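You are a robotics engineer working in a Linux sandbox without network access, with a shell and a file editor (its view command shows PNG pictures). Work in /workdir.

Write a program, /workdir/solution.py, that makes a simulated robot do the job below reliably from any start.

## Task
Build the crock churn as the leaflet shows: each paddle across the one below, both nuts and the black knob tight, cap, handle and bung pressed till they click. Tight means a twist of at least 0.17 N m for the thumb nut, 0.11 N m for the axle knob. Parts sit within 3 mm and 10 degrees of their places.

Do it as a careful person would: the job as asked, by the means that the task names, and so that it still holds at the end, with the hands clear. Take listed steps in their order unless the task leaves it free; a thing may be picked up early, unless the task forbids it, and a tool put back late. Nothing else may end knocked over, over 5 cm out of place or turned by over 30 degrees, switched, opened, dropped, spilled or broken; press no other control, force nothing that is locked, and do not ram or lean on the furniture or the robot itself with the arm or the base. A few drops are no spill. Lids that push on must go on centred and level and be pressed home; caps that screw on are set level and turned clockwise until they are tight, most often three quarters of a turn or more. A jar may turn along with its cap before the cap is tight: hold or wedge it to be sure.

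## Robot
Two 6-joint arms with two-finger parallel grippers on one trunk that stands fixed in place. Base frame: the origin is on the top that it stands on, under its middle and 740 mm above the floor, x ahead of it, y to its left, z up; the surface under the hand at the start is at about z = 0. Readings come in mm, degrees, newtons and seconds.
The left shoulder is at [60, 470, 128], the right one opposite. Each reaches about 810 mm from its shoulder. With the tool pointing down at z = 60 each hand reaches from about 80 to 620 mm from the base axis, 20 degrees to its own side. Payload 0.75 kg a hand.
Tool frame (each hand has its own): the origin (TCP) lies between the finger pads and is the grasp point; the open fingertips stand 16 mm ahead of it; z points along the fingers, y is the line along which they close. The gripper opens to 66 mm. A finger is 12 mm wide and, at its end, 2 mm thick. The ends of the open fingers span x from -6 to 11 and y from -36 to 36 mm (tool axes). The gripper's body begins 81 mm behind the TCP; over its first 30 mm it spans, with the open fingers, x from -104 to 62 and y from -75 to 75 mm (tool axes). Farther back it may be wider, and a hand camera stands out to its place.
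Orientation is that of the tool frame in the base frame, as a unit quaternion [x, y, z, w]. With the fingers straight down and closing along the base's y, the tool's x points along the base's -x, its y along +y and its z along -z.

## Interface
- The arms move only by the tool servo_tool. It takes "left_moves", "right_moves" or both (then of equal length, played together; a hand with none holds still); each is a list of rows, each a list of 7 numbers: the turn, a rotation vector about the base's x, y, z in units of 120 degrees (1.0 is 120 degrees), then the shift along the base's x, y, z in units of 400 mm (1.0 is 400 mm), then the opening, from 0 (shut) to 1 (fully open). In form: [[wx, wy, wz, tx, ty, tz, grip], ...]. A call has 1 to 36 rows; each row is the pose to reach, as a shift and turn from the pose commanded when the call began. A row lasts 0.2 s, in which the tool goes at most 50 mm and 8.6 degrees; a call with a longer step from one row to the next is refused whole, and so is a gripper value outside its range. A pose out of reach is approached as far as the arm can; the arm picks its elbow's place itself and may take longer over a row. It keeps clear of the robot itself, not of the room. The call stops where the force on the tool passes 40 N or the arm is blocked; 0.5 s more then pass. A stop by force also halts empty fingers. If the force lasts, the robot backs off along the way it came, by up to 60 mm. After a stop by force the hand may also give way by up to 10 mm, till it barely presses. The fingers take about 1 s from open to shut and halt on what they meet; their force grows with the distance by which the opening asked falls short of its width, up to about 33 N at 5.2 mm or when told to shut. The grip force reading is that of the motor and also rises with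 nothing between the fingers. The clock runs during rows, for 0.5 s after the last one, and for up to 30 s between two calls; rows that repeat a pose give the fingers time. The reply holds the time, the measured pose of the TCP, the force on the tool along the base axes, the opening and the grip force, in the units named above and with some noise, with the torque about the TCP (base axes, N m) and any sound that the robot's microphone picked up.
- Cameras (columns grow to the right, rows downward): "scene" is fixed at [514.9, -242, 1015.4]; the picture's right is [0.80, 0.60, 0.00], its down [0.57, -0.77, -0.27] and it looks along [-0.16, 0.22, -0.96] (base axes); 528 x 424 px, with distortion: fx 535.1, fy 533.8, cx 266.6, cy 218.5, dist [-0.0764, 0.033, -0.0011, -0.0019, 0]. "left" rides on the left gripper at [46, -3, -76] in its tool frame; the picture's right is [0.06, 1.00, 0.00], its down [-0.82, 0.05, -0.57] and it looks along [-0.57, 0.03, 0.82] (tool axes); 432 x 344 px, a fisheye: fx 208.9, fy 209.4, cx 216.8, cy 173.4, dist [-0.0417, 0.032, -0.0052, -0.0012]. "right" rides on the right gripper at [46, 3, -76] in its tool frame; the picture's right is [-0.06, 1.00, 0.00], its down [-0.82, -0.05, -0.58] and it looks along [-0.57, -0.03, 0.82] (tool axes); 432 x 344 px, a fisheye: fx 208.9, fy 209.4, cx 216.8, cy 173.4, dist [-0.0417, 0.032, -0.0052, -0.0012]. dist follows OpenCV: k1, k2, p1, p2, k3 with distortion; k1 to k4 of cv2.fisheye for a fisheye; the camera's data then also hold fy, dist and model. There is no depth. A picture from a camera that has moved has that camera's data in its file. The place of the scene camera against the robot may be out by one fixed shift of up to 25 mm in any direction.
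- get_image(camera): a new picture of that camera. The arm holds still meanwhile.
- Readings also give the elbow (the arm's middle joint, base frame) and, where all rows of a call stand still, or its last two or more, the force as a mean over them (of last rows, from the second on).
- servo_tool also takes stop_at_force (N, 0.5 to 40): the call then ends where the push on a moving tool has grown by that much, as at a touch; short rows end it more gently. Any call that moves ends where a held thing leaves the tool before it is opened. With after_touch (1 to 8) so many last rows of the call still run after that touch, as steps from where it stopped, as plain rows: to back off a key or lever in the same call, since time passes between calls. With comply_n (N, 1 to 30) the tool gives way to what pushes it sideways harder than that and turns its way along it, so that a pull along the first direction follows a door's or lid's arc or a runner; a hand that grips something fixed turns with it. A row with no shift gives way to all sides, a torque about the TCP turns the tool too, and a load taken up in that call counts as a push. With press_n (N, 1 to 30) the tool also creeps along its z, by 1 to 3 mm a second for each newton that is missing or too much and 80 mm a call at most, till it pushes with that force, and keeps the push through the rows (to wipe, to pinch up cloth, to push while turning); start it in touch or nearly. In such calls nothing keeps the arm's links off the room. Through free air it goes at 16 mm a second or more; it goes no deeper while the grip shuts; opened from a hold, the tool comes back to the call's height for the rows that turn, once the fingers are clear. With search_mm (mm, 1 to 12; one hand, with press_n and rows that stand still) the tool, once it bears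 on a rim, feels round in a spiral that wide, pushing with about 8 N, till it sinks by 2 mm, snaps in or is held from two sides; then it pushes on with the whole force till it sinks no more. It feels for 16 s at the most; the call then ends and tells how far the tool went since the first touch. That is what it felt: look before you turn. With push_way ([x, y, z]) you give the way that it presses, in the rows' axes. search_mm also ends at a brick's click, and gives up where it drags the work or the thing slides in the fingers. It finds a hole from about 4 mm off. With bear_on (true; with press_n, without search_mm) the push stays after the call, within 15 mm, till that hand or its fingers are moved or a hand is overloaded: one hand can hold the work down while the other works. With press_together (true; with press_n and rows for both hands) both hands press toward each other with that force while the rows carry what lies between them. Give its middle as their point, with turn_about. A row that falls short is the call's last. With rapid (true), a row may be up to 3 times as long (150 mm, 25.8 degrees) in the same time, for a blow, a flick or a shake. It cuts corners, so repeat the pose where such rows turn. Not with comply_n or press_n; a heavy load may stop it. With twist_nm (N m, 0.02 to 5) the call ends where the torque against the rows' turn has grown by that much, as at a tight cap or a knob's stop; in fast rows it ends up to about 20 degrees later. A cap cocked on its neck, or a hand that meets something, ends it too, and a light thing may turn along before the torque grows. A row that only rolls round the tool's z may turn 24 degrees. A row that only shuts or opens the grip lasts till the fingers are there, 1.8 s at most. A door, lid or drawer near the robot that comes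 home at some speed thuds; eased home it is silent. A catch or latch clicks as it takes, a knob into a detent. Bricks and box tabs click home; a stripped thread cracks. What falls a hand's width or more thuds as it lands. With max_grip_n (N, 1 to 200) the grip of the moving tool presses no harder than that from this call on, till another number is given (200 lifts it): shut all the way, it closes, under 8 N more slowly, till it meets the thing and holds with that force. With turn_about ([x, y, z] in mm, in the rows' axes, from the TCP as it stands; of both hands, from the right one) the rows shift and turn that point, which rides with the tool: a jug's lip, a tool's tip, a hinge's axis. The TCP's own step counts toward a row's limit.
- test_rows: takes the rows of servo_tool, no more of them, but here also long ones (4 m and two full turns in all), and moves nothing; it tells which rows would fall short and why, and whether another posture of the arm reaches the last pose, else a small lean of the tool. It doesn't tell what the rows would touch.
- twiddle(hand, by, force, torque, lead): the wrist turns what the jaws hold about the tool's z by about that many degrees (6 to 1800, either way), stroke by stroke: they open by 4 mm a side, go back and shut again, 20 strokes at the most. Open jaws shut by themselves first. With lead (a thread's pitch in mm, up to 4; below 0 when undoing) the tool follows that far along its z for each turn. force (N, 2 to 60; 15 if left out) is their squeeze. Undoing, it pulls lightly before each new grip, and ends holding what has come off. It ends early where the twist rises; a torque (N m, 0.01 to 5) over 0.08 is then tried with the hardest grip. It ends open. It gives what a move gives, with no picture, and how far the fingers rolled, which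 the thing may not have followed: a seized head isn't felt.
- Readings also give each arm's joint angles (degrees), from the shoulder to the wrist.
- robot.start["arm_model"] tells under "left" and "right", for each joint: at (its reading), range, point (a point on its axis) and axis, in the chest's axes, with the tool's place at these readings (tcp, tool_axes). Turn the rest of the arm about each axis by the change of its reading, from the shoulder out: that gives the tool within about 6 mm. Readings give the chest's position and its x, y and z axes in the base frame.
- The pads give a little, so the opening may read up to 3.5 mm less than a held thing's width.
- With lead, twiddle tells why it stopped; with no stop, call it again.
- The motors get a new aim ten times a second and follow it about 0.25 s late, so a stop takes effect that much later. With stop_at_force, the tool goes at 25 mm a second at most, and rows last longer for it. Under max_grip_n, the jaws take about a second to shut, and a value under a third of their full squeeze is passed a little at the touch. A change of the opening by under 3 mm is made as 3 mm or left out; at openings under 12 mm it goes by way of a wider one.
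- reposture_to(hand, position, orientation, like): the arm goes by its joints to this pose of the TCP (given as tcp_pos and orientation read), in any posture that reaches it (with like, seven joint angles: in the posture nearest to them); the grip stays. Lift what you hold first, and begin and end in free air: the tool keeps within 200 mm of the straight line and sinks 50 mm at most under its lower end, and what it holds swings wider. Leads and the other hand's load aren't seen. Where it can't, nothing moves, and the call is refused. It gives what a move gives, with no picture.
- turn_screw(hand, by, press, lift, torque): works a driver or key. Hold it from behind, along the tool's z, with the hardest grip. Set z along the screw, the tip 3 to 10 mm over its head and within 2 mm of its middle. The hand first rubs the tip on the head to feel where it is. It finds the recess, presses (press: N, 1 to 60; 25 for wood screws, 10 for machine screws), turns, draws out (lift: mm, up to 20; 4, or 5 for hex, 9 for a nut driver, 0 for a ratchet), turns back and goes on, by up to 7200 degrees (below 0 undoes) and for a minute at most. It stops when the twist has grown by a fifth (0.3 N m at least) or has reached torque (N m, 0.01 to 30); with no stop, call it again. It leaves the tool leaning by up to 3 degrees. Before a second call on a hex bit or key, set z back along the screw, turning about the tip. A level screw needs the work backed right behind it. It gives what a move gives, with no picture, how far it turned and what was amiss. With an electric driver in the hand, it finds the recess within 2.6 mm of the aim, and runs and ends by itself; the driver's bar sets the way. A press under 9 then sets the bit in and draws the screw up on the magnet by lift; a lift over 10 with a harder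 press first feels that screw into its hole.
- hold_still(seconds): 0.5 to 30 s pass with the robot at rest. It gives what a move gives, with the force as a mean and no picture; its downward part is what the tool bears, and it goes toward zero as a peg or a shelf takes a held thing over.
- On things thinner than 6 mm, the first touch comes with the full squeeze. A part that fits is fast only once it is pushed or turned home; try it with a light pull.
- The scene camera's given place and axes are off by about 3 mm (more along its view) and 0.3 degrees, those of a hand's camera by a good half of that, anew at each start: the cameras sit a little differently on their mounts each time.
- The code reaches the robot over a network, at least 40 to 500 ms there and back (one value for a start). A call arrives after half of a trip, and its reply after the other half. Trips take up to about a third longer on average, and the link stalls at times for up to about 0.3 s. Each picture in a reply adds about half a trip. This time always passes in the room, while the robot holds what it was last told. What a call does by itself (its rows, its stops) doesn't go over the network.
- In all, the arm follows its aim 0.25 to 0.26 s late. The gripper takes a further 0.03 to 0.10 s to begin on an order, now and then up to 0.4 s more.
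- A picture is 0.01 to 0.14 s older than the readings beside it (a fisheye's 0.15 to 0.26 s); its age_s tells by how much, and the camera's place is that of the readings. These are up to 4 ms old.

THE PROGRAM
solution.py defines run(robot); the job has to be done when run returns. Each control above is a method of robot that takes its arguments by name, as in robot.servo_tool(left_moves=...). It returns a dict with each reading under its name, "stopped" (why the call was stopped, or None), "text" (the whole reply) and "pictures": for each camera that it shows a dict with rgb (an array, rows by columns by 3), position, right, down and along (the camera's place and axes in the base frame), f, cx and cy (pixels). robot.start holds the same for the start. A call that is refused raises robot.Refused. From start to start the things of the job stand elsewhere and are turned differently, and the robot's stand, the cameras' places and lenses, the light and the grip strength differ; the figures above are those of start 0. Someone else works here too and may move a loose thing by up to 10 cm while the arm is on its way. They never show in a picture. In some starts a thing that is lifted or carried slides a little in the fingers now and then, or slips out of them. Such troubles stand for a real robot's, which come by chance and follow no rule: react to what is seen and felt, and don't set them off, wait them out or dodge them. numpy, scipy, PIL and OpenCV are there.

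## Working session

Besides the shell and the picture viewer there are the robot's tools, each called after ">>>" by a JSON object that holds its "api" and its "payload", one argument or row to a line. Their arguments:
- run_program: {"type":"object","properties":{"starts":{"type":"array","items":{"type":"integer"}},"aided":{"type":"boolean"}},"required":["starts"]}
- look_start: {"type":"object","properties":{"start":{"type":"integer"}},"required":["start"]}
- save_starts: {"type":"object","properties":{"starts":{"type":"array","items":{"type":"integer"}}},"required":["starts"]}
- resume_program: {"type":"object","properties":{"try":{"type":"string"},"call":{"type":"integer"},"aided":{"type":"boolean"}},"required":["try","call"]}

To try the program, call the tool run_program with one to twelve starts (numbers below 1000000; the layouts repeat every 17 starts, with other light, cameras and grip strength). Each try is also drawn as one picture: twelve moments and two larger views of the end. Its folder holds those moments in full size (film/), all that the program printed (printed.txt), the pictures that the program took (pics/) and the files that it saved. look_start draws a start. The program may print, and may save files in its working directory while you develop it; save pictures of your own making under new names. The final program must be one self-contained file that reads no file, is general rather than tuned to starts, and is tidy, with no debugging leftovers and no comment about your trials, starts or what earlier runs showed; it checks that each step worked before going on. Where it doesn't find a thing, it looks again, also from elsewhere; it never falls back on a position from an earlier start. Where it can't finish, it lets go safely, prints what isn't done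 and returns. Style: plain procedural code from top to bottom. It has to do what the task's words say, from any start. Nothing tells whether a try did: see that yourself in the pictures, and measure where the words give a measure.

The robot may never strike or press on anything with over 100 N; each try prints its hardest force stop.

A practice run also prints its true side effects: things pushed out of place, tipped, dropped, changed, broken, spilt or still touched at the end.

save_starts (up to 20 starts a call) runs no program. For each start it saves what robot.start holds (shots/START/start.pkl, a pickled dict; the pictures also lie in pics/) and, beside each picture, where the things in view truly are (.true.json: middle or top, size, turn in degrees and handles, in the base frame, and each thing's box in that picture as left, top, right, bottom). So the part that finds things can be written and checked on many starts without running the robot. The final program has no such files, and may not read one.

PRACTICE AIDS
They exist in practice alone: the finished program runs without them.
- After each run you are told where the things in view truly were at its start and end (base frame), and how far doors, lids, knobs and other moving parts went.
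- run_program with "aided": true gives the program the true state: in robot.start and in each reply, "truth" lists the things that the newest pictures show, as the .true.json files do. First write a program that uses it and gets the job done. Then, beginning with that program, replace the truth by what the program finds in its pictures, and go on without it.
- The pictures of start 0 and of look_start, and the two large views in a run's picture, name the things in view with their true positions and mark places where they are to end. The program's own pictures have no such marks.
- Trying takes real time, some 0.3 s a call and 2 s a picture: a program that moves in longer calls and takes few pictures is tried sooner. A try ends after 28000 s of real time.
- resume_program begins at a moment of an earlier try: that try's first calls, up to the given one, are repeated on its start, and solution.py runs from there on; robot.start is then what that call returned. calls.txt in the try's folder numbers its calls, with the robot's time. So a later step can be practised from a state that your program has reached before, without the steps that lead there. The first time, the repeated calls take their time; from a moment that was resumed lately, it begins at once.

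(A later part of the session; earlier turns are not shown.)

```bash
cd /workdir && ls . src dev && wc -l src/*.py && cat src/10_motion.py
```

```text
.:
__pycache__
ck
dev
lib0.py
mk
pics
runs
shots
show
solution.py
src
start0
sum

dev:
ba1.py
ba2.py
ba3.py
base.py
cal1.py
cal2.py
ck.py
drift.py
e1.py
e10.py
e11.py
e12.py
e13.py
e14.py
e15.py
e16.py
e2.py
e3.py
e4.py
e5.py
e6.py
e7.py
e8.py
e9.py
ed.py
env.py
fing.py
h.py
kin.py
lib0.py
mont.py
plans.py
rel.py
shapes.py
spy.py
src_old1
src_old2
t.py
tq.py
truthworld.py
vis0.py

src:
10_motion.py
20_vision.py
30_shapes.py
40_world.py
50_plan.py
60_grasp.py
65_survey.py
70_build.py
  199 src/10_motion.py
  231 src/20_vision.py
   40 src/30_shapes.py
  176 src/40_world.py
  221 src/50_plan.py
  180 src/60_grasp.py
   10 src/65_survey.py
  312 src/70_build.py
 1369 total
from itertools import product

import numpy as np
from numpy.linalg import inv
import cv2
from scipy.spatial.transform import Rotation
from scipy.optimize import least_squares

HANDS = ('left', 'right')
UP = np.array([0., 0., 1.])
LINK_TO_TOOL = np.array([[0., 0, 1], [0, 1, 0], [-1, 0, 0]])
STICTION = np.radians([.33, .7, .45, .25, .2, .35])      # first guess of each joint's dead band
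STIFFNESS = 160                                         # of shoulder and elbow, in N m a radian
S = {}                                                  # all that is known about this job


class Trouble(Exception):
    pass


def turn(w):
    return Rotation.from_rotvec(w).as_matrix()


def rotvec(R):
    return Rotation.from_matrix(R).as_rotvec()


def about(axis, a):
    c, s = np.cos(a), np.sin(a)
    i, j = (axis + 1) % 3, (axis + 2) % 3
    R = np.eye(3)
    R[i, i], R[i, j], R[j, i], R[j, j] = c, -s, s, c
    return R


def wrap(a, period=2 * np.pi):
    return (a + period / 2) % period - period / 2


def norm(v):
    return float(np.linalg.norm(v))


def first(pair):
    return pair[0]


def new_arm(start, hand):
    model = start['arm_model'][hand]
    pts = np.array(model['point']) + start['chest position']
    tcp = np.array(model['tcp']) + start['chest position']
    S[hand] = dict(shoulder=pts[1], links=(norm(pts[3] - pts[1]), norm(pts[5] - pts[3]), norm(tcp - pts[5])),
                   grip=1., held=None, rest=None, lost=True, lag=np.column_stack([np.zeros(6), STICTION]),
                   lag_cov=np.array([np.diag([.015, d * .3]) ** 2 for d in STICTION]))
    S[hand]['q'] = S[hand]['aim'] = joints(hand, *read_pose(start, hand))


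def read_pose(reply, hand):
    return np.array(reply[hand + '_tcp_pos'], float), Rotation.from_quat(reply[hand + '_orientation']).as_matrix()


def chain(hand, q):
    """Elbow, wrist, TCP and tool axes for the angles: azimuth, lift, bend, twist, pitch, roll."""
    upper, fore, tool = S[hand]['links']
    R = about(2, q[0]) @ about(1, -q[1])
    elbow = S[hand]['shoulder'] + upper * R[:, 0]
    R = R @ about(1, q[2])
    wrist = elbow + fore * R[:, 0]
    R = R @ about(0, q[3]) @ about(1, q[4]) @ about(0, q[5])
    return elbow, wrist, wrist + tool * R[:, 0], R @ LINK_TO_TOOL


def joints(hand, p, R):
    """Inverse of chain; a place out of reach gives a straight arm."""
    upper, fore, tool = S[hand]['links']
    w = p - tool * R[:, 2] - S[hand]['shoulder']
    d = min(norm(w), upper + fore - 1e-3)
    azimuth = np.arctan2(w[1], w[0])
    lift = np.arctan2(w[2], np.hypot(w[0], w[1])) + np.arccos((upper ** 2 + d ** 2 - fore ** 2) / (2 * upper * d))
    bend = np.arccos((d ** 2 - upper ** 2 - fore ** 2) / (2 * upper * fore))
    W = (about(2, azimuth) @ about(1, bend - lift)).T @ R @ LINK_TO_TOOL.T
    return np.array([azimuth, lift, bend, np.arctan2(W[1, 0], -W[2, 0]), np.arccos(np.clip(W[0, 0], -1, 1)),
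                     np.arctan2(W[0, 1], W[0, 2])])


def note(reply):
    S['reply'] = reply
    S['clicked'] = S.get('clicked') or any(word in str(reply.get('heard')) for word in ('click', 'snap'))
    for hand in HANDS:
        S[hand].update(q=joints(hand, *read_pose(reply, hand)), gap=reply[hand + '_finger_gap'])
    return reply


def fell_short(reply):
    return bool(reply['stopped']) or any('out of reach' in key for key in reply)


def send(hand, aims, grips=None, **options):
    """Play joint aims as rows, in as many calls as they need."""
    arm = S[hand]
    grips = [arm['grip']] * len(aims) if grips is None else grips
    rows, (p0, R0) = [], chain(hand, arm['aim'])[2:]
    for i, (aim, grip) in enumerate(zip(aims, grips)):
        p, R = chain(hand, aim)[2:]
        rows.append([*(rotvec(R @ R0.T) / np.radians(120)).tolist(), *((p - p0) / 400).tolist(), float(grip)])
        if i == len(aims) - 1 or len(rows) == 36 or np.abs(rows[-1][:6]).max() > .8:
            reply = note(S['robot'].servo_tool(**{hand + '_moves': rows}, **options))
            arm['aim'], arm['grip'], rows, p0, R0 = aim, grip, [], p, R
            if fell_short(reply):
                lose_aim(hand)
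                break
    if arm['held'] and arm['gap'] < arm['held']['shape']['width'] - 6:
        raise Trouble('the %s slipped out of the fingers' % arm['held']['name'])
    return reply


def lose_aim(hand):
    """After a call that moved the aim by itself, it is known only roughly until the next reposture."""
    S[hand].update(aim=S[hand]['q'].copy(), lost=True, rest=None)


def reposture(hand, q):
    """Go by the joints to q, in free air. From then on the commanded pose is known exactly."""
    arm = S[hand]
    aim = q + arm['lag'][:, 0]
    p, R = chain(hand, aim)[2:]
    reply = note(S['robot'].reposture_to(hand=hand, position=p.tolist(), orientation=Rotation.from_matrix(R).as_quat().tolist()))
    arm['aim'], arm['lost'], arm['rest'] = aim, False, None
    if fell_short(reply):
        lose_aim(hand)
    return reply


def learn_lag(hand, lag, way, travel):
    """A moving joint trails its aim by an offset plus a dead band; keep both up to date."""
    arm = S[hand]
    if np.abs(lag - arm['lag'][:, 0] - way * arm['lag'][:, 1]).max() > np.radians(2.2):
        return
    for j in range(6):
        cov = arm['lag_cov'][j]
        cov += np.diag([2e-4 + (.003, .04, .04, .003, .005, .003)[j] * travel, 1e-4 + .002 * travel]) ** 2
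        if way[j]:
            H = np.array([1., way[j]])
            gain = cov @ H / (H @ cov @ H + 1.6e-3 ** 2)
            arm['lag'][j] += gain * (lag[j] - H @ arm['lag'][j])
            cov -= np.outer(gain, H @ cov)
    arm['lag'][:, 0] = np.clip(arm['lag'][:, 0], -.045, .045)
    arm['lag'][:, 1] = np.clip(arm['lag'][:, 1], .3 * STICTION, 2 * STICTION)


def follow(hand, path, learn=True, grip=None, shift=0., **options):
    """Take the joints along a path, leading each by its dead band in the way it is to go, then ease the lead."""
    arm = S[hand]
    start = arm['q']
    lead, at, way, aims, arm['rest'] = arm['aim'] - start + shift, start.copy(), np.zeros(6), [], None
    for q in path:
        moves = np.abs(q - at) > np.radians([.03, .03, .05, .1, .1, .15])
        way[moves] = np.sign(q - at)[moves]
        at[moves] = q[moves]
        lead[moves] = (arm['lag'][:, 0] + way * arm['lag'][:, 1])[moves]
        aims.append(at + lead)
    aims = spaced(hand, aims)
    aims += aims[-1:] * 2 + [aims[-1] - .7 * way * arm['lag'][:, 1]]
    reply = send(hand, aims, None if grip is None else [grip] * len(aims), **options)
    if learn and not arm['lost']:
        learn_lag(hand, aims[-2] - arm['q'], way * (np.abs(arm['q'] - start) > np.array([.012, .012, .012, .004, .004, .004])), np.abs(path[-1] - start)[1:3].max())
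    return reply


def spaced(hand, aims):
    """Put in more rows where a step would be too long."""
    out, last = [], S[hand]['aim']
    for aim in aims:
        (p0, R0), (p1, R1) = chain(hand, last)[2:], chain(hand, aim)[2:]
        n = int(max(norm(p1 - p0) / 46, np.degrees(norm(rotvec(R1 @ R0.T))) / 8.2)) + 1
        out += [last + (aim - last) * (i + 1) / n for i in range(n)]
        last = aim
    return out


def eased(n):
    parts = np.ones(n) if n < 3 else np.r_[.5, np.ones(n - 1), .5]
    return np.cumsum(parts) / parts.sum()


def line(hand, q0, q1, step):
    """Joint path that takes the TCP straight from q0 to q1, easing in and out."""
    (p0, R0), (p1, R1) = chain(hand, q0)[2:], chain(hand, q1)[2:]
    swing = max(abs(q1[5] - q0[5] - q1[0] + q0[0]), norm(rotvec(R1 @ R0.T)))
    n = int(max(norm(p1 - p0) / step, np.degrees(swing) / 7.5)) + 1
    return [joints(hand, p0 + f * (p1 - p0), chain(hand, q0 + f * (q1 - q0))[3]) for f in eased(n)]


def arc(hand, q0, q1, step):
    """Joint path on which all joints turn evenly."""
    ends = [chain(hand, q0 + f * (q1 - q0))[2:] for f in np.linspace(0, 1, 7)]
    n = max(max(norm(b[0] - a[0]) / step, np.degrees(norm(rotvec(b[1] @ a[1].T))) / 7.5) for a, b in zip(ends, ends[1:]))
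    return [q0 + f * (q1 - q0) for f in eased(int(6 * n) + 1)]
```

```bash
cd /workdir && cat src/70_build.py && cat dev/e14.py
```

```text
# ---------------------------------------------------------------- putting the parts together

PLAY = dict(crock=np.array([.5, .5, .1, .001, .001, .008]), shaft=np.array([.3, .3, .1, .02, .02, .02]),
            wheel=np.array([.5, .5, .3, .01, .01, .1]))        # how far these may shift within the churn


def new_job(name, on, rel, entry, level, clear, finish=None, lean=6, falls=(0,), twist=0.):
    """A part's seat is at rel on another. Counted from there, it meets its seat's mouth at the height entry,
    is surely in below level, and is free of everything at clear."""
    return dict(locals(), costs={}, thing=None, done=False)


def seat(job):
    return where(part(job['on'])) @ job['rel']


def over(thing, job, height):
    """The tool's pose with the held thing so high over its seat."""
    return seat(job) @ flat(z=height, yaw=job['turn']) @ inv(thing['pose'])


def height_of(thing, job):
    return (inv(seat(job)) @ where(thing))[2, 3]


def plan_way(thing, job):
    """Straight to its seat if that is easy enough, else by way of a better spot."""
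    direct = plan_direct(thing, where(thing), job)
    relay = plan_relay(thing, job) if direct['cost'] > 60 else direct
    way = relay if relay['cost'] < direct['cost'] else direct
    if np.isinf(way['cost']):
        raise Trouble('no hand can bring the %s to its place' % thing['name'])
    return way


def fetch(thing, job):
    """Get the thing into a hand that can put it in."""
    for _ in range(3):
        way = plan_way(thing, job)
        take_up(thing, way)
        if 'spot' not in way:
            return job.update(turn=way['turn'], fall=way['fall'])
        cost, spot = plan_spot(thing, job, way['hand'], thing['pose'])
        set_down(thing, spot if np.isfinite(cost) else way['spot'])
    raise Trouble('no hand can bring the %s to its place' % thing['name'])


def see_churn(view, radius=0):
    if see_landmark(view, radius) < GOOD:
        raise Trouble('the churn is not where it was')


def sight(thing, job, radius=0):
    """Look at the held thing and at its seat, both in one picture."""
    hand, on = thing['hand'], part(job['on'])
    view = look(hand)
    see_held(view, thing, SLIP / 2)
    (see_landmark if thing['name'] == 'plate' else see_churn)(view, radius)
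    if on is not S['landmark']:
        see_built(view, on, PLAY[job['on']])
    T = over(thing, job, job['fall'])
    if not can_reach(hand, T) or room(apply(T, hand_points(S[hand]['gap'])), obstacles(thing, seat(job))) < -1:
        raise Trouble('the %s sits askew in the fingers' % thing['name'])


def hover(thing, job):
    """Hold the thing just over its seat's mouth."""
    settle(thing['hand'], over(thing, job, job['entry']), thing['pose'][:3, 3], job['clear'] - job['entry'] + 8)


def touch(thing, job, dx, dy):
    """Lower the thing at its seat's mouth, so far aside along the tool's axes. Gives the height at which it stops."""
    hand = thing['hand']
    dip(hand, pose(tool(hand)[:3, :3] @ (dx, dy, 0)) @ over(thing, job, job['entry']), thing['pose'][:3, 3], -7, free=False)
    return height_of(thing, job)


def engage(thing, job):
    """Bring the thing and get it past the mouth of its seat; where it stands on the rim, look and try beside."""
    hand = thing['hand']
    loosen(1.5)
    travel(hand, over(thing, job, max(job['clear'] + 28, 122 - seat(job)[2, 3])))
    sight(thing, job, 20)
    hover(thing, job)
    for dx, dy in ((0, 0), (0, 0), (1.1, 0), (-1.1, 0), (0, 1.1), (0, -1.1), (0, 0), (2, 0), (-2, 0)):
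        sight(thing, job)
        hover(thing, job)
        if touch(thing, job, dx, dy) < job['level']:
            return
        dip(hand, over(thing, job, job['entry']), thing['pose'][:3, 3], job['clear'] - job['entry'] + 10, 5)
        loosen(1)
    raise Trouble('the %s does not go on' % thing['name'])


def release(thing, job, height=0.):
    hand = thing['hand']
    let_go(thing, 'built', seat(job) @ flat(z=height, yaw=job['turn']), thing['shape']['width'] + 8)
    go(hand, raised(tool(hand), job['clear'] - job['fall'] + 20), 12, learn=False)


def slide_home(thing, job):
    hand = thing['hand']
    go(hand, raised(tool(hand), (job['fall'] or -3) - height_of(thing, job)), 5, learn=False)
    release(thing, job)


def roll(hand, by, step=22):
    """Roll the tool about the pads' middle by so many degrees, clockwise from behind. Gives the torque it ends with."""
    arm, n = S[hand], int(abs(by) / step) + 1
    p, R = chain(hand, arm['aim'])[2:]
    axis, pivot = R[:, 2], R[:, 0] * PINCH[0]
    rows = [[*(axis * by / 120 * (i + 1) / n).tolist(), 0, 0, 0, arm['grip']] for i in range(n)]
    reply = note(S['robot'].servo_tool(**{hand + '_moves': rows}, turn_about=pivot.tolist()))
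    Q = turn(axis * np.radians(by))
    arm['aim'] = joints(hand, p + pivot - Q @ pivot, Q @ R)
    if fell_short(reply):
        lose_aim(hand)
    return -np.array(reply[hand + '_wrist_torque']) @ axis


def mesh_home(thing, job):
    """Where the wheel's teeth stand on the pinion's, rock it till it sinks."""
    hand = thing['hand']
    go(hand, raised(tool(hand), -3 - height_of(thing, job)), 4, learn=False)
    for by in (6, -12, 18, -24, 30, -36, 42):
        if height_of(thing, job) < 5:
            break
        roll(hand, by, 4)
    go(hand, over(thing, job, -3), 3, learn=False)
    release(thing, job)


def astray(thing):
    """How far the pads' middle is off a part's axis."""
    return norm((apply(tool(thing['hand']), PINCH) - where(thing)[:3, 3])[:2])


def wind_back(thing):
    """Roll the open fingers back as far as they go. Gives what the wrist's own friction reads on the way."""
    hand = thing['hand']
    if S[hand]['lost'] or astray(thing) > 3.5:
        go(hand, raised(tool(hand), 30), 9, learn=False)
    if S[hand]['lost']:
        reposture(hand, S[hand]['q'])
    by = -155 - np.degrees(S[hand]['aim'][5])
    n = int(abs(by) / 109) + 1
    return [-roll(hand, by / n) for _ in range(n) if by < -10]


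def straddle(thing, job):
    """Set the open fingers evenly round a part that sits on its thread."""
    hand = thing['hand']
    loosen(1.5)
    view = look(hand)
    see_churn(view)
    thing['pose'] = inv(base()) @ seat(job) @ flat(z=height_of(thing, job))
    if see_built(view, thing, np.array([1.5, 1.5, 1.5, .02, .02, .01])) < GOOD:
        raise Trouble('the %s is not on its thread' % thing['name'])
    T = pose(np.r_[where(thing)[:2, 3], seat(job)[2, 3] + 9], about(2, yaw_of(tool(hand))) @ about(0, np.pi)) @ pose(-PINCH)
    off = apart(tool(hand), T)
    if astray(thing) > 3.5 or off[2] > 8 or norm(off[3:]) > np.radians(2.2):
        go(hand, raised(tool(hand), max(18 - off[2], 1)), 9, learn=False)
        settle(hand, T, PINCH, 10)
    elif astray(thing) > 1.1 or abs(off[2]) > 2.5:
        dip(hand, T, PINCH, 7)
    else:
        return
    lower(hand, T)


def spin(thing, friction):
    """One quick stroke with a light grip; false if it met resistance."""
    hand = thing['hand']
    set_jaws(hand, 0, max_grip_n=11)
    for _ in range(4):
        if roll(hand, 76) - friction > .13 or S[hand]['lost'] or astray(thing) > 4:
            return False
    return True


def tighten(thing, twist, friction):
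    """One stroke in small steps with the hardest grip; true once the twist is reached."""
    hand, felt, hard = thing['hand'], [0, 0], 0
    set_jaws(hand, 0)
    while S[hand]['aim'][5] < 2.6 and not S[hand]['lost'] and hard < 10 and astray(thing) < 5:
        felt.append(roll(hand, 3 if felt[-1] > .075 else 11) - friction)
        hard += felt[-1] > .1
        if min(felt[-2:]) > twist or felt[-1] > twist + .07:
            return True
    return False


def screw_home(thing, job):
    hand, gap = thing['hand'], thing['shape']['width'] + 13
    if thing['state'] == 'held':
        let_go(thing, 'built', seat(job) @ flat(z=height_of(thing, job)), gap)
    else:
        use(hand)
        travel(hand, raised(where(thing), 40) @ inv(grasp(thing['shape'], heading(hand, where(thing)[:3, 3]) + np.pi / 2, 0)), gap / 66)
    friction, free, start = [], True, yaw_of(base())
    for _ in range(16):
        friction += wind_back(thing)
        straddle(thing, job)
        if abs(wrap(yaw_of(base()) - start)) > np.radians(14):
            raise Trouble('the crock turns along with the %s' % thing['name'])
        if free and height_of(thing, job) > 1.7:
            free, tight = spin(thing, np.median(friction or [.12])), False
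        else:
            free, tight = True, tighten(thing, job['twist'], np.median(friction or [.12]))
        set_jaws(hand, gap, max_grip_n=200)
        if tight:
            return go(hand, raised(tool(hand), 30), 10, learn=False)
    raise Trouble('the %s does not get tight' % thing['name'])


def bear_down(hand, force):
    """Lead shoulder and elbow so that the tool bears straight down with about that force; the wrist keeps its aim."""
    arm = S[hand]
    lever = np.array([chain(hand, arm['q'] + e)[2][2] - chain(hand, arm['q'])[2][2] for e in np.eye(6)[1:3] * 1e-5]) / 1e-2
    aim = arm['aim'].copy()
    aim[1:3] = arm['q'][1:3] + arm['lag'][1:3, 0] - force * lever / STIFFNESS
    return send(hand, spaced(hand, list(np.linspace(arm['aim'], aim, 5)[1:])) + [aim] * 2)


def press(hand, most, way):
    """Bear down ever harder, till it clicks, the force reads most, or the tool has sunk by more than the way."""
    floor = tool(hand)[2, 3] - way
    for force in range(4, most + 3, 3):
        reply = bear_down(hand, force)
        if S['clicked'] or reply['stopped'] or reply[hand + '_wrist_force'][2] > most or tool(hand)[2, 3] < floor:
            break
    bear_down(hand, 0)


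def poke(thing, job):
    """Press on a part's top with the shut fingertips of the hand that gets there best."""
    points, world, P = hand_points(0), obstacles(thing), apply(where(thing), thing['shape']['top'] * UP)
    ways = [(hand, pointing(heading(hand, P) + swing, 0)) for hand in HANDS for swing in np.radians(range(-90, 91, 30))]
    hand, R = min(ways, key=lambda way: pose_cost(way[0], pose(P, way[1]) @ pose(-TIP), points, world, 30) + 15 * (way[0] != thing['hand']))
    use(hand)
    travel(hand, pose(P + 25 * UP, R) @ pose(-TIP), grip=.6)
    loosen(1.5)
    view = look(hand)
    see_churn(view, 8)
    if see_built(view, thing, np.array([1, 1, 1, .03, .03, .01])) < GOOD or height_of(thing, job) > job['level'] + 2:
        raise Trouble('the %s does not stand in its seat' % thing['name'])
    set_jaws(hand, 0)
    T = pose(apply(where(thing), thing['shape']['top'] * UP), R) @ pose(-TIP)
    settle(hand, T, TIP, 10)
    dip(hand, T, TIP, -4, free=False)
    if norm((tool(hand) - T)[:3, 3]) < 6:
        press(hand, 33, 10)
    go(hand, raised(tool(hand), 25), 10, learn=False)


def press_home(thing, job):
    """Press a part in, first in the fingers and then, harder, with their tips, till it clicks."""
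    S['clicked'] = S['clicked'] and thing['state'] == 'held'
    if thing['state'] == 'held':
        dip(thing['hand'], over(thing, job, 0), thing['pose'][:3, 3], -2, free=False)
        press(thing['hand'], 9, 8)
        release(thing, job, max(height_of(thing, job), 0))
    for _ in range(2):
        if not S['clicked']:
            poke(thing, job)
    if not S['clicked']:
        raise Trouble('the %s does not click' % thing['name'])
    thing['pose'] = inv(base()) @ seat(job)


def inspect(thing, hand):
    """Look at a part of the churn from close above."""
    view = look_at(apply(where(thing), thing['shape']['top'] * UP), [hand])
    loosen(1.5)
    see_churn(view, 8)
    return view


def cover(plate):
    """From now on the plate stands for the churn; find the studs and the shaft against it."""
    shaft = part('shaft')
    shaft['pose'] = flat(z=8, yaw=wrap(yaw_of(S['top paddle']['pose']), np.pi / 2))
    S['landmark'] = plate
    view = inspect(shaft, plate['hand'])
    see_built(view, part('crock'), 2 * PLAY['crock'])
    see_built(view, shaft, PLAY['shaft'])


def check(thing, job):
    """Make sure that a part sits in its place."""
    if thing['name'] == 'plate':
        return cover(thing)
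    score = see_built(inspect(thing, thing['hand']), thing, np.array([1, 1, 2.5, .01, .01, .1]))
    if thing['name'] == 'paddle':
        S['top paddle'] = thing
    return score, apart(seat(job) @ flat(yaw=job['turn']), where(thing))


def jobs():
    return ([new_job('shaft', 'crock', flat(z=8), 14, 11, 14, slide_home, 18)]
            + [new_job('paddle', 'shaft', flat(z=19.5 + 13 * i, yaw=i * np.pi / 2), 78.5 - 13 * i, 75 - 13 * i, 88.5 - 13 * i,
                       slide_home, falls=range(0, 41, 5)) for i in range(4)]
            + [new_job('plate', 'crock', flat(z=84.5), 20, 17, 32, slide_home, 18)]
            + [new_job('nut', 'crock', flat(x, 0, 95), 9, 7.5, 9, screw_home, 0, twist=.22) for x in (-70, 70)]
            + [new_job('pinion', 'shaft', flat(z=87), 10, 6.8, 21, slide_home),
               new_job('cap', 'shaft', flat(z=100), 8, 5.5, 8, press_home),
               new_job('wheel', 'plate', flat(0, 45.5, 10), 21, 18, 31, mesh_home),
               new_job('knob', 'plate', flat(0, 45.5, 33.3), 8, 6.6, 8, screw_home, 0, twist=.16),
               new_job('handle', 'wheel', flat(0, 23.7, 8), 12.5, 9.5, 26, press_home),
               new_job('bung', 'plate', flat(0, -37.1, 13.5), 8, 8.2, 8, press_home)])
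def refresh():
    for h in HANDS: park(h)
    look('scene'); T=LOG[-1][2]['truth']; c=[t for t in T if t['name']=='churn crock'][0]
    for name in set(t['name'] for t in S['things'] if t['state']=='lying'):
        mine=[t for t in S['things'] if t['name']==name and t['state']=='lying']
        true=[t for t in T if NAMES.get(t['name'])==name and norm(np.array(t['centre'][:2])-c['centre'][:2])>85]
        for th,t in zip(mine,true):
            th['pose']=flat(*t['centre'][:2],t['foot_top_z'][0]-10,np.radians(t['yaw']))
            if t['tilt']>15 and not (name=='paddle' and t['tilt']>165): th['state']='fixed'
        for th in mine[len(true):]: th['state']='gone'
def run(robot):
    begin(robot)
    if S['done']==0:
        for h in HANDS:
            see_landmark(look_at(apply(base(),(0,0,84)),[h]),25)
        see_landmark(look('scene'),30)
        for P in ((145,50),(175,-105),(300,-105),(270,30),(-240,-115),(-240,30))[:LOOKS]:
            try: look_at(apply(base(),(*P,10)))
            except Trouble: print('no look',P)
        checkpoint('survey')
    for n,job in enumerate(jobs()):
        if n<S['done'] or n>=LAST: continue
        for attempt in range(2):
            c=[t for t in S['things'] if t['name']==job['name'] and t['state']=='lying']
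            if not c: print('NOTHING for',job['name']); break
            thing=min(c,key=lambda t:norm((where(t)-seat(job))[:2,3]))
            print('-----',n,job['name'])
            try:
                fetch(thing,job); S['clicked']=False; engage(thing,job); job['finish'](thing,job); check(thing,job); break
            except Exception:
                print(traceback.format_exc()); print('LAST',extra(S['reply']))
                try:
                    hand=min(HANDS,key=lambda h:tool(h)[2,3]); look(hand); print('TRUTH',truths(job['name']))
                    if thing['state']=='held':
                        if S[hand]['gap']>3 and norm((where(thing)-seat(job))[:2,3])<15:
                            go(hand,over(thing,job,job['clear']+25),8); set_down(thing,plan_spot(thing,job,hand,thing['pose'])[1])
                        else: S[hand]['held']=None; thing['state']='lying'; thing['pose']=flat(600,600)
                    set_jaws(hand,max(S[hand]['gap'],thing['shape']['width']+10),max_grip_n=200); go(hand,raised(tool(hand),45),12); refresh()
                except Exception: print(traceback.format_exc()); dump(); return
                if thing['state']=='built': break
        if thing['state']!='built' and n in (0,5): break
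        S['done']=n+1; checkpoint(job['name'])
    for h in HANDS: park(h)
    look('scene'); dump()
LOOKS=0; LAST=99
```

```bash
cd /workdir && ./mk e14 && cat mk sum show && cat src/20_vision.py src/30_shapes.py
```

```text
#!/bin/sh
cd /workdir; cat src/*.py dev/truthworld.py dev/spy.py dev/h.py dev/$1.py > solution.py; python -m py_compile solution.py
#!/usr/bin/env python
import sys,glob,re
for d in sorted(glob.glob('/workdir/runs/%s_start*'%sys.argv[1]),key=lambda d:int(d.split('start')[1])):
    t=0; out=[]; job=''
    for l in open(d+'/trace.txt'):
        m=re.match(r'\s*([\d.]+) #(\d+) ',l)
        if m: t=float(m[1]); c=m[2]
        if l.startswith('-----'): job=l.split()[1]
        if re.match(r'(<run_path>\.Trouble|\w*Error|TROUBLE|NOTHING)',l): out.append('[%s @%d] %s'%(job,t,l.strip().replace('<run_path>.Trouble: ','').replace('TROUBLE ','').replace('the ','')[:70]))
    print(d.split('/')[-1],'t=%d:'%t,'; '.join(out))
#!/bin/sh
# show RUN FROM TO : compact trace
grep -v "^ *File\|~~\|\^\^\|Traceback\|^    \|^$\|CHECKPOINT" runs/$1/trace.txt | awk -v a="$2" -v b="$3" '{t=$1+0; if(t>0) T=t; if(T>=a && T<=b) print}' | cut -c1-${4:-170}


# ---------------------------------------------------------------- pictures and edge fits

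def pose(p=(0, 0, 0), R=np.eye(3)):
    T = np.eye(4)
    T[:3, :3], T[:3, 3] = R, p
    return T


def flat(x=0., y=0., z=0., yaw=0.):
    return pose((x, y, z), about(2, yaw))


def apply(T, P):
    return np.asarray(P, float) @ T[:3, :3].T + T[:3, 3]


def yaw_of(T):
    return np.arctan2(T[1, 0], T[0, 0])


def nudged(T, d):
    """T shifted by d[:3] and turned by d[3:], both in its own axes."""
    return T @ pose(d[:3], turn(d[3:]))


def apart(A, B):
    """The nudge that takes A to B."""
    D = inv(A) @ B
    return np.r_[D[:3, 3], rotvec(D[:3, :3])]


def camera_pose(pic):
    return pose(pic['position'], Rotation.from_matrix(np.column_stack([pic['right'], pic['down'], pic['along']])).as_matrix())


def pixels(view, X):
    """Pixels of points given in the camera's axes."""
    k, x, y, z = view['dist'], X[..., 0], X[..., 1], X[..., 2]
    if view['model'] == 'fisheye':
        r = np.hypot(x, y) + 1e-9
        t = np.arctan2(r, z)
        t2 = t * t
        s = t * (1 + t2 * (k[0] + t2 * (k[1] + t2 * (k[2] + t2 * k[3])))) / r
        a, b = x * s, y * s
    else:
        x, y = x / z, y / z
        r = x * x + y * y
        s = 1 + r * (k[0] + r * (k[1] + r * k[4]))
        a, b = x * s + 2 * k[2] * x * y + k[3] * (r + 2 * x * x), y * s + k[2] * (r + 2 * y * y) + 2 * k[3] * x * y
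    return np.stack([view['f'] * a + view['cx'], view['fy'] * b + view['cy']], -1)


def sample(image, uv, how=cv2.INTER_LINEAR):
    uv = np.asarray(uv, np.float32)
    if uv.ndim == 2:
        return sample(image, uv[None], how)[0] if len(uv) else np.zeros((0,) + image.shape[2:])
    return cv2.remap(image, uv[..., 0], uv[..., 1], how)


def as_view(pic):
    """A picture with a mask of where the lens shows anything."""
    lit = cv2.blur(pic['rgb'].max(2), (5, 5)) > 6
    v, u = np.indices(lit.shape)
    out = np.hypot(u - pic['cx'], v - pic['cy'])
    clear = (out < np.percentile(out[lit], 99.5) - 4) | (pic['model'] != 'fisheye')
    clear[:4] = clear[-4:] = clear[:, :4] = clear[:, -4:] = False
    return dict(pic, image=pic['rgb'].astype(np.float32), clear=clear.astype(np.uint8))


def finger_lines(gap, side):
    """Corners of a finger's outline as its camera sees it: outer ridge, tip, inner edge."""
    return np.array([(15.7, 17.7, -20), (8.5, 2.3, 16), (8.5, 0, 16), (-1.15, 0, 16), (-18.5, 4.9, -30)]) * (1, side, 1) + (
        0, side * gap / 2, 0)


def hide_fingers(view, mount, gap):
    for side in (-1, 1):
        c = finger_lines(gap, side)
        c = np.vstack([c[0] + (8, side * 70, -12), c[0] + (8, side * 3, -12), c, c[4] + (c[4] - c[3]) * .9])
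        uv = pixels(view, apply(inv(mount), np.vstack([np.linspace(a, b, 6) for a, b in zip(c, c[1:])])))
        far = view['cx'] + side * 400
        uv = np.vstack([(far, uv[0, 1]), uv, (uv[-1, 0], 400), (far, 400)]).round().astype(np.int32)
        cv2.fillPoly(view['clear'], [uv], 0)
        cv2.polylines(view['clear'], [uv], True, 0, 5)


def rod(r, z0, z1, x=0., y=0., bore=0., rims=2):
    return dict(at=np.array([x, y]), r=r, z=(z0, z1), bore=bore, rims=rims)


def block(hx, hy, z0, z1, x=0., y=0.):
    return dict(at=np.array([x, y]), half=np.array([hx, hy]), z=(z0, z1))


def ring(r, z, x=0., y=0.):
    """Edge points of a level circle: place and tangent."""
    a = np.linspace(0, 2 * np.pi, int(8 + 2.2 * r), endpoint=False)
    return np.column_stack([x + r * np.cos(a), y + r * np.sin(a), z + 0 * a, -np.sin(a), np.cos(a), 0 * a])


def stroke(a, b):
    a, b = np.array(a, float), np.array(b, float)
    n = max(1, int(norm(b - a) / 2.6))
    return np.column_stack([a + np.outer((np.arange(n) + .5) / n, b - a), np.tile((b - a) / norm(b - a), (n, 1))])


def frame(hx, hy, z, x=0., y=0.):
    c = [(x + i * hx, y + j * hy, z) for i, j in ((-1, -1), (1, -1), (1, 1), (-1, 1))]
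    return np.vstack([stroke(c[i - 1], c[i]) for i in range(4)])


def shaded(solids, P, eye):
    """Which of the points P the solids hide from the eye."""
    D, out = eye - P + 1e-9, np.zeros(len(P), bool)
    for s in solids:
        ends = (np.array([s['z'][0] + .15, s['z'][1] - .15])[:, None] - P[:, 2]) / D[:, 2]
        t0, t1 = np.maximum(ends.min(0), 0), np.minimum(ends.max(0), 1)
        p, d = P[:, :2] - s['at'], D[:, :2]
        if 'r' in s:
            nearest = np.clip(-(p * d).sum(1) / (d * d).sum(1), t0, t1)
            far = [np.hypot(*(p + t[:, None] * d).T) for t in (nearest, t0, t1)]
            out |= (t0 < t1) & (far[0] < s['r'] - .15) & (np.maximum(far[1], far[2]) > s['bore'] + .15 * (s['bore'] > 0))
        else:
            ends = (np.array([-1, 1])[:, None, None] * (s['half'] - .15) - p) / d
            out |= np.maximum(t0, ends.min(0).max(1)) < np.minimum(t1, ends.max(0).min(1))
    return out


def outline(shape, eye):
    """The edges of a shape that can be seen from the eye, given in the shape's own axes."""
    edges = list(shape.get('marks', []))
    for s in shape['solids']:
        (x, y), (z0, z1) = s['at'], s['z']
        if 'r' in s:
            edges += [ring(s['r'], z, x, y) for z in s['z'][:s['rims']]] + ([ring(s['bore'], z1, x, y)] if s['bore'] else [])
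            d = eye[:2] - s['at']
            sides = [np.arctan2(d[1], d[0]) + i * np.arccos(s['r'] / norm(d)) for i in (-1, 1) if norm(d) > 1.2 * s['r']]
            corners = [s['at'] + s['r'] * np.array([np.cos(a), np.sin(a)]) for a in sides]
        else:
            edges += [frame(*s['half'], z, x, y) for z in s['z']]
            corners = [s['at'] + s['half'] * (i, j) for i in (-1, 1) for j in (-1, 1)]
        edges += [stroke((*c, z0), (*c, z1))[1::2] for c in corners]
    E = np.vstack(edges)
    return E[~shaded(shape['solids'] + shape.get('unseen', []), E[:, :3], eye)]


def seen_edges(view, shape, T, others=()):
    """Edge points of a shape at T (camera axes) that nothing hides, with their pixels and normals in the picture."""
    E = outline(shape, inv(T)[:3, 3])
    for other, U in others:
        E = E[~shaded(other['solids'] + other.get('unseen', []), apply(inv(U) @ T, E[:, :3]), inv(U)[:3, 3])]
    uv = pixels(view, apply(T, E[:, :3]))
    along = pixels(view, apply(T, E[:, :3] + .1 * E[:, 3:])) - uv
    normal = along[:, ::-1] * (1, -1) / (np.linalg.norm(along, axis=1)[:, None] + 1e-12)
    ok = sample(view['clear'], uv, cv2.INTER_NEAREST) > 0
    return E[ok, :3], uv[ok], normal[ok]


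def nearest_edges(view, uv, normal, reach):
    """How far along each normal the picture's edge lies, and how strong it is."""
    s = np.arange(-np.ceil(reach) - 1, np.ceil(reach) + 1.1, .5)
    line = uv[:, None] + s[:, None] * normal[:, None]
    side = .8 * normal[:, None, ::-1] * (1, -1)
    profile = sum(sample(view['image'], line + i * side, cv2.INTER_CUBIC) for i in (-1, 0, 1)) / 3
    g = np.linalg.norm(profile[:, 2:] - profile[:, :-2], axis=2)
    peak = (g[:, 1:-1] >= g[:, :-2]) & (g[:, 1:-1] > g[:, 2:])
    worth = np.where(peak, np.sqrt(g[:, 1:-1]) * np.exp(-.5 * (s[2:-2] / reach) ** 2), 0)
    i, k = worth.argmax(1) + 1, np.arange(len(uv))
    a, b, c = g[k, i - 1], g[k, i], g[k, i + 1]
    return s[i + 1] + .25 * np.clip((a - c) / (a - 2 * b + c - 1e-9), -2, 2), b * (worth.max(1) > 0)


def fit(view, shape, T, spread, others=(), reaches=(4, 3, 2, 1.5, 1.2), prior=None):
    """Fit a shape to the picture from T (camera axes). spread is how far it may be from the prior pose, per
    axis of nudged. Gives the pose, what the picture tells about it, and the share of its edges that were met."""
    prior = T if prior is None else prior
    stiff = np.diag(1 / np.square(spread)) if np.ndim(spread) == 1 else inv(spread)
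    for reach in reaches:
        P, uv, normal = seen_edges(view, shape, T, others)
        if len(P) < 8:
            return T, np.zeros((6, 6)), 0.
        off, strength = nearest_edges(view, uv, normal, reach)
        J = np.column_stack([((pixels(view, apply(nudged(T, d), P)) - uv) * normal).sum(1) / 1e-3 for d in np.eye(6) * 1e-3])
        d, back = np.zeros(6), apart(T, prior)
        for _ in range(6):
            w = np.clip((strength - 5) / 25, 0, 1) / (1 + ((off - J @ d) / (.25 * reach)) ** 2) / .5 ** 2
            told = J.T @ (J * w[:, None])
            d = np.linalg.solve(told + stiff, J.T @ (w * off) + stiff @ back)
        T = nudged(T, d)
    met = np.clip((strength - 5) / 10, 0, 1) * np.exp(-.5 * ((off - J @ d) / .6) ** 2)
    return T, told, float(met.sum() / (len(met) + 5))


def ortho(view, C, centre, half, step):
    """The picture laid on the level plane through centre, and where it is clear. Rows run along y."""
    g = np.arange(-half, half + 1) * step
    X = apply(inv(C), centre + np.stack([*np.meshgrid(g, g), np.zeros((len(g), len(g)))], -1))
    uv = pixels(view, X)
    return sample(view['image'], uv), sample(view['clear'], uv, cv2.INTER_NEAREST) * (X[..., 2] > 0)


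def search(view, C, shape, guess, radius, yaws, most=3):
    """The likeliest places of an upright shape within radius of the guess, by the run of its edges."""
    eye, centre = C[:3, 3], guess[:3, 3] + shape['face'] * UP
    grain = norm(eye - centre) / view['f']
    step = max(.8 * grain, shape['size'] / 45)
    kernels = []
    for yaw in yaws:
        T = flat(*guess[:3, 3], yaw)
        E = outline(shape, apply(inv(T), eye))
        a, b = [(eye + (P - eye) * (centre[2] - eye[2]) / (P[:, 2:] - eye[2]) - centre)[:, :2] / step
                for P in (apply(T, E[:, :3]), apply(T, E[:, :3] + E[:, 3:]))]
        kernels.append((a.round().astype(int), np.round(np.arctan2(*(b - a).T[::-1]) * 12 / np.pi).astype(int) % 12))
    n, rim = int(radius / step) + 1, max(np.abs(k[0]).max() for k in kernels)
    image, clear = ortho(view, C, centre, n + rim, step)
    gx, gy = [cv2.Sobel(image, cv2.CV_32F, *d) * grain / step / 8 for d in ((1, 0), (0, 1))]
    c, s = (gy * gy - gx * gx).sum(2), -2 * (gx * gy).sum(2)
    runs = [np.sqrt(np.maximum(c * np.cos(a) + s * np.sin(a) - .5 * np.hypot(c, s), 0) * 2) for a in np.arange(12) * np.pi / 6]
    runs = [np.where(clear, g / (g + 10), .2).astype(np.float32) for g in runs]
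    score = np.array([sum(runs[k][rim + y:rim + y + 2 * n + 1, rim + x:rim + x + 2 * n + 1] for (x, y), k in zip(*kernel))
                      / len(kernel[1]) for kernel in kernels])
    best, found = score.max(0), []
    for _ in range(most):
        y, x = np.unravel_index(best.argmax(), best.shape)
        if best[y, x] > 0:
            found.append((float(best[y, x]), flat(*(guess[:3, 3] + step * np.array([x - n, y - n, 0])),
                                                  yaws[score[:, y, x].argmax()])))
        cv2.circle(best, (int(x), int(y)), int(10 / step) + 1, 0, -1)
    return found


# ---------------------------------------------------------------- the things, in mm, each standing on z = 0
# solids and marks give edges, unseen only hides them, bulk is what the hand must keep off; period is the turn after
# which the thing looks the same; width, floor and jaws tell how it is gripped: how wide it is there, how low the
# fingertips may go, and along which of its directions (degrees) the jaws may close.

ANY = range(0, 360, 15)
LUGS = [stroke((s * x0, y0, 84), (s * x1, y1, 84)) for s in (-1, 1)
        for x0, y0, x1, y1 in ((79.7, -9.8, 79.7, 9.8), (60, -9.8, 79.7, -9.8), (60, 9.8, 79.7, 9.8))]
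BLADES = [block(16.2, 2.8, 0, 11.6, x) for x in (-27.3, 27.3)]
SHAPES = dict(
    crock=dict(solids=[rod(2.2, 84, 104, x) for x in (-70, 70)],
               marks=[ring(58.3, 84), ring(49.8, 84), ring(10.8, 22.5), ring(4, 22.5)] + LUGS,
               unseen=[rod(57.5, 0, 83.5, bore=50.5)] + [block(10, 9.3, 76, 83.5, x) for x in (-69, 69)],
               face=84, size=80, period=180),
    shaft=dict(solids=[rod(8.8, 15, 18), block(5, 5, 18, 96.5), rod(2.7, 98.5, 108)],
               bulk=[rod(9, 0, 18), rod(7.1, 18, 98), rod(2.7, 98, 108)],
               face=55, size=9, top=108, period=90, width=10, floor=76, jaws=(0, 90, 180, 270)),
    paddle=dict(solids=[rod(12, 0, 12.4)] + BLADES, marks=[frame(5.2, 5.2, 12.4)],
                face=12, size=44, top=12.4, period=180, width=24, floor=0, jaws=np.arange(0, 360, 7.5), beside=BLADES),
    plate=dict(solids=[block(83, 59, 0, 9.7), rod(12.9, 9.7, 21.4, 0, -37.1, 9.25), rod(4.5, 9.7, 31, 0, 45.5), rod(2.1, 31, 40.8, 0, 45.5)],
               marks=[ring(7.65, 9.7), ring(3.55, 9.7, -70), ring(3.55, 9.7, 70)],
               face=10, size=100, top=21.4, period=360, width=26, floor=10, at=(0, -37.1), jaws=[a for a in ANY if 45 <= a % 180 <= 135]),
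    nut=dict(solids=[rod(12.1, 2.3, 11.8)], marks=[ring(3.3, 11.8)], face=12, size=12, period=0, width=24.5, top=12, floor=0, jaws=ANY),
    pinion=dict(solids=[], marks=[ring(9.6, 11.6), frame(5.3, 5.3, 11.6)], unseen=[rod(14, 0, 11.5)], bulk=[rod(15, 0, 12)],
                spins=(0, -15, 15), face=12, size=15, top=12, period=180, width=28, floor=0, jaws=range(0, 360, 36)),
    cap=dict(solids=[rod(8.6, 0, 10, rims=1)], marks=[ring(7.7, 13.7)], unseen=[rod(7.5, 10, 13.5)],
             face=13, size=9, top=14, period=0, width=17.5, floor=0, jaws=ANY),
    wheel=dict(solids=[rod(10.8, 7.8, 21.8, bore=5.45), rod(2.7, 7.8, 20.4, 0, 23.7)], marks=[ring(29.25, 7.8)],
               unseen=[rod(34, 0, 7.7)], bulk=[rod(35, 0, 8), rod(11, 8, 22), rod(3, 8, 21, 0, 23.7)], spins=(0, -10, 10, -20, 20),
               face=8, size=35, top=22, period=360, width=21.6, floor=8, jaws=ANY, beside=[rod(7, 8, 21, 0, 23.7)]),
    knob=dict(solids=[rod(11.9, .5, 11.9)], face=12, size=12, period=0, width=24, top=12, floor=0, jaws=ANY),
    handle=dict(solids=[rod(7.8, 0, 38, rims=1)], marks=[ring(8.3, 48.5)], unseen=[rod(9, 41, 47)], bulk=[rod(9.5, 0, 50)],
                face=25, size=9.5, top=50, period=0, width=18, floor=24, jaws=ANY),
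    bung=dict(solids=[rod(7.9, 0, 9.6), rod(11.9, 9.6, 19)], marks=[ring(10, 21)], unseen=[rod(9.8, 19, 20.8)],
              face=19, size=12, top=21, period=0, width=24, floor=10, jaws=ANY),
    leaflet=dict(solids=[], bulk=[dict(block(210, 96.5, 0, 265), slope=1.45)], face=130, size=230, period=360),
    socket=dict(solids=[rod(14, 0, 14)], size=14), rack=dict(solids=[block(60, 59, -12, 0)], size=84))
FINGERS = dict(solids=[], marks=[stroke(c[i], c[i + 1]) for c in (finger_lines(66, -1), finger_lines(66, 1)) for i in (0, 2, 3)])
```

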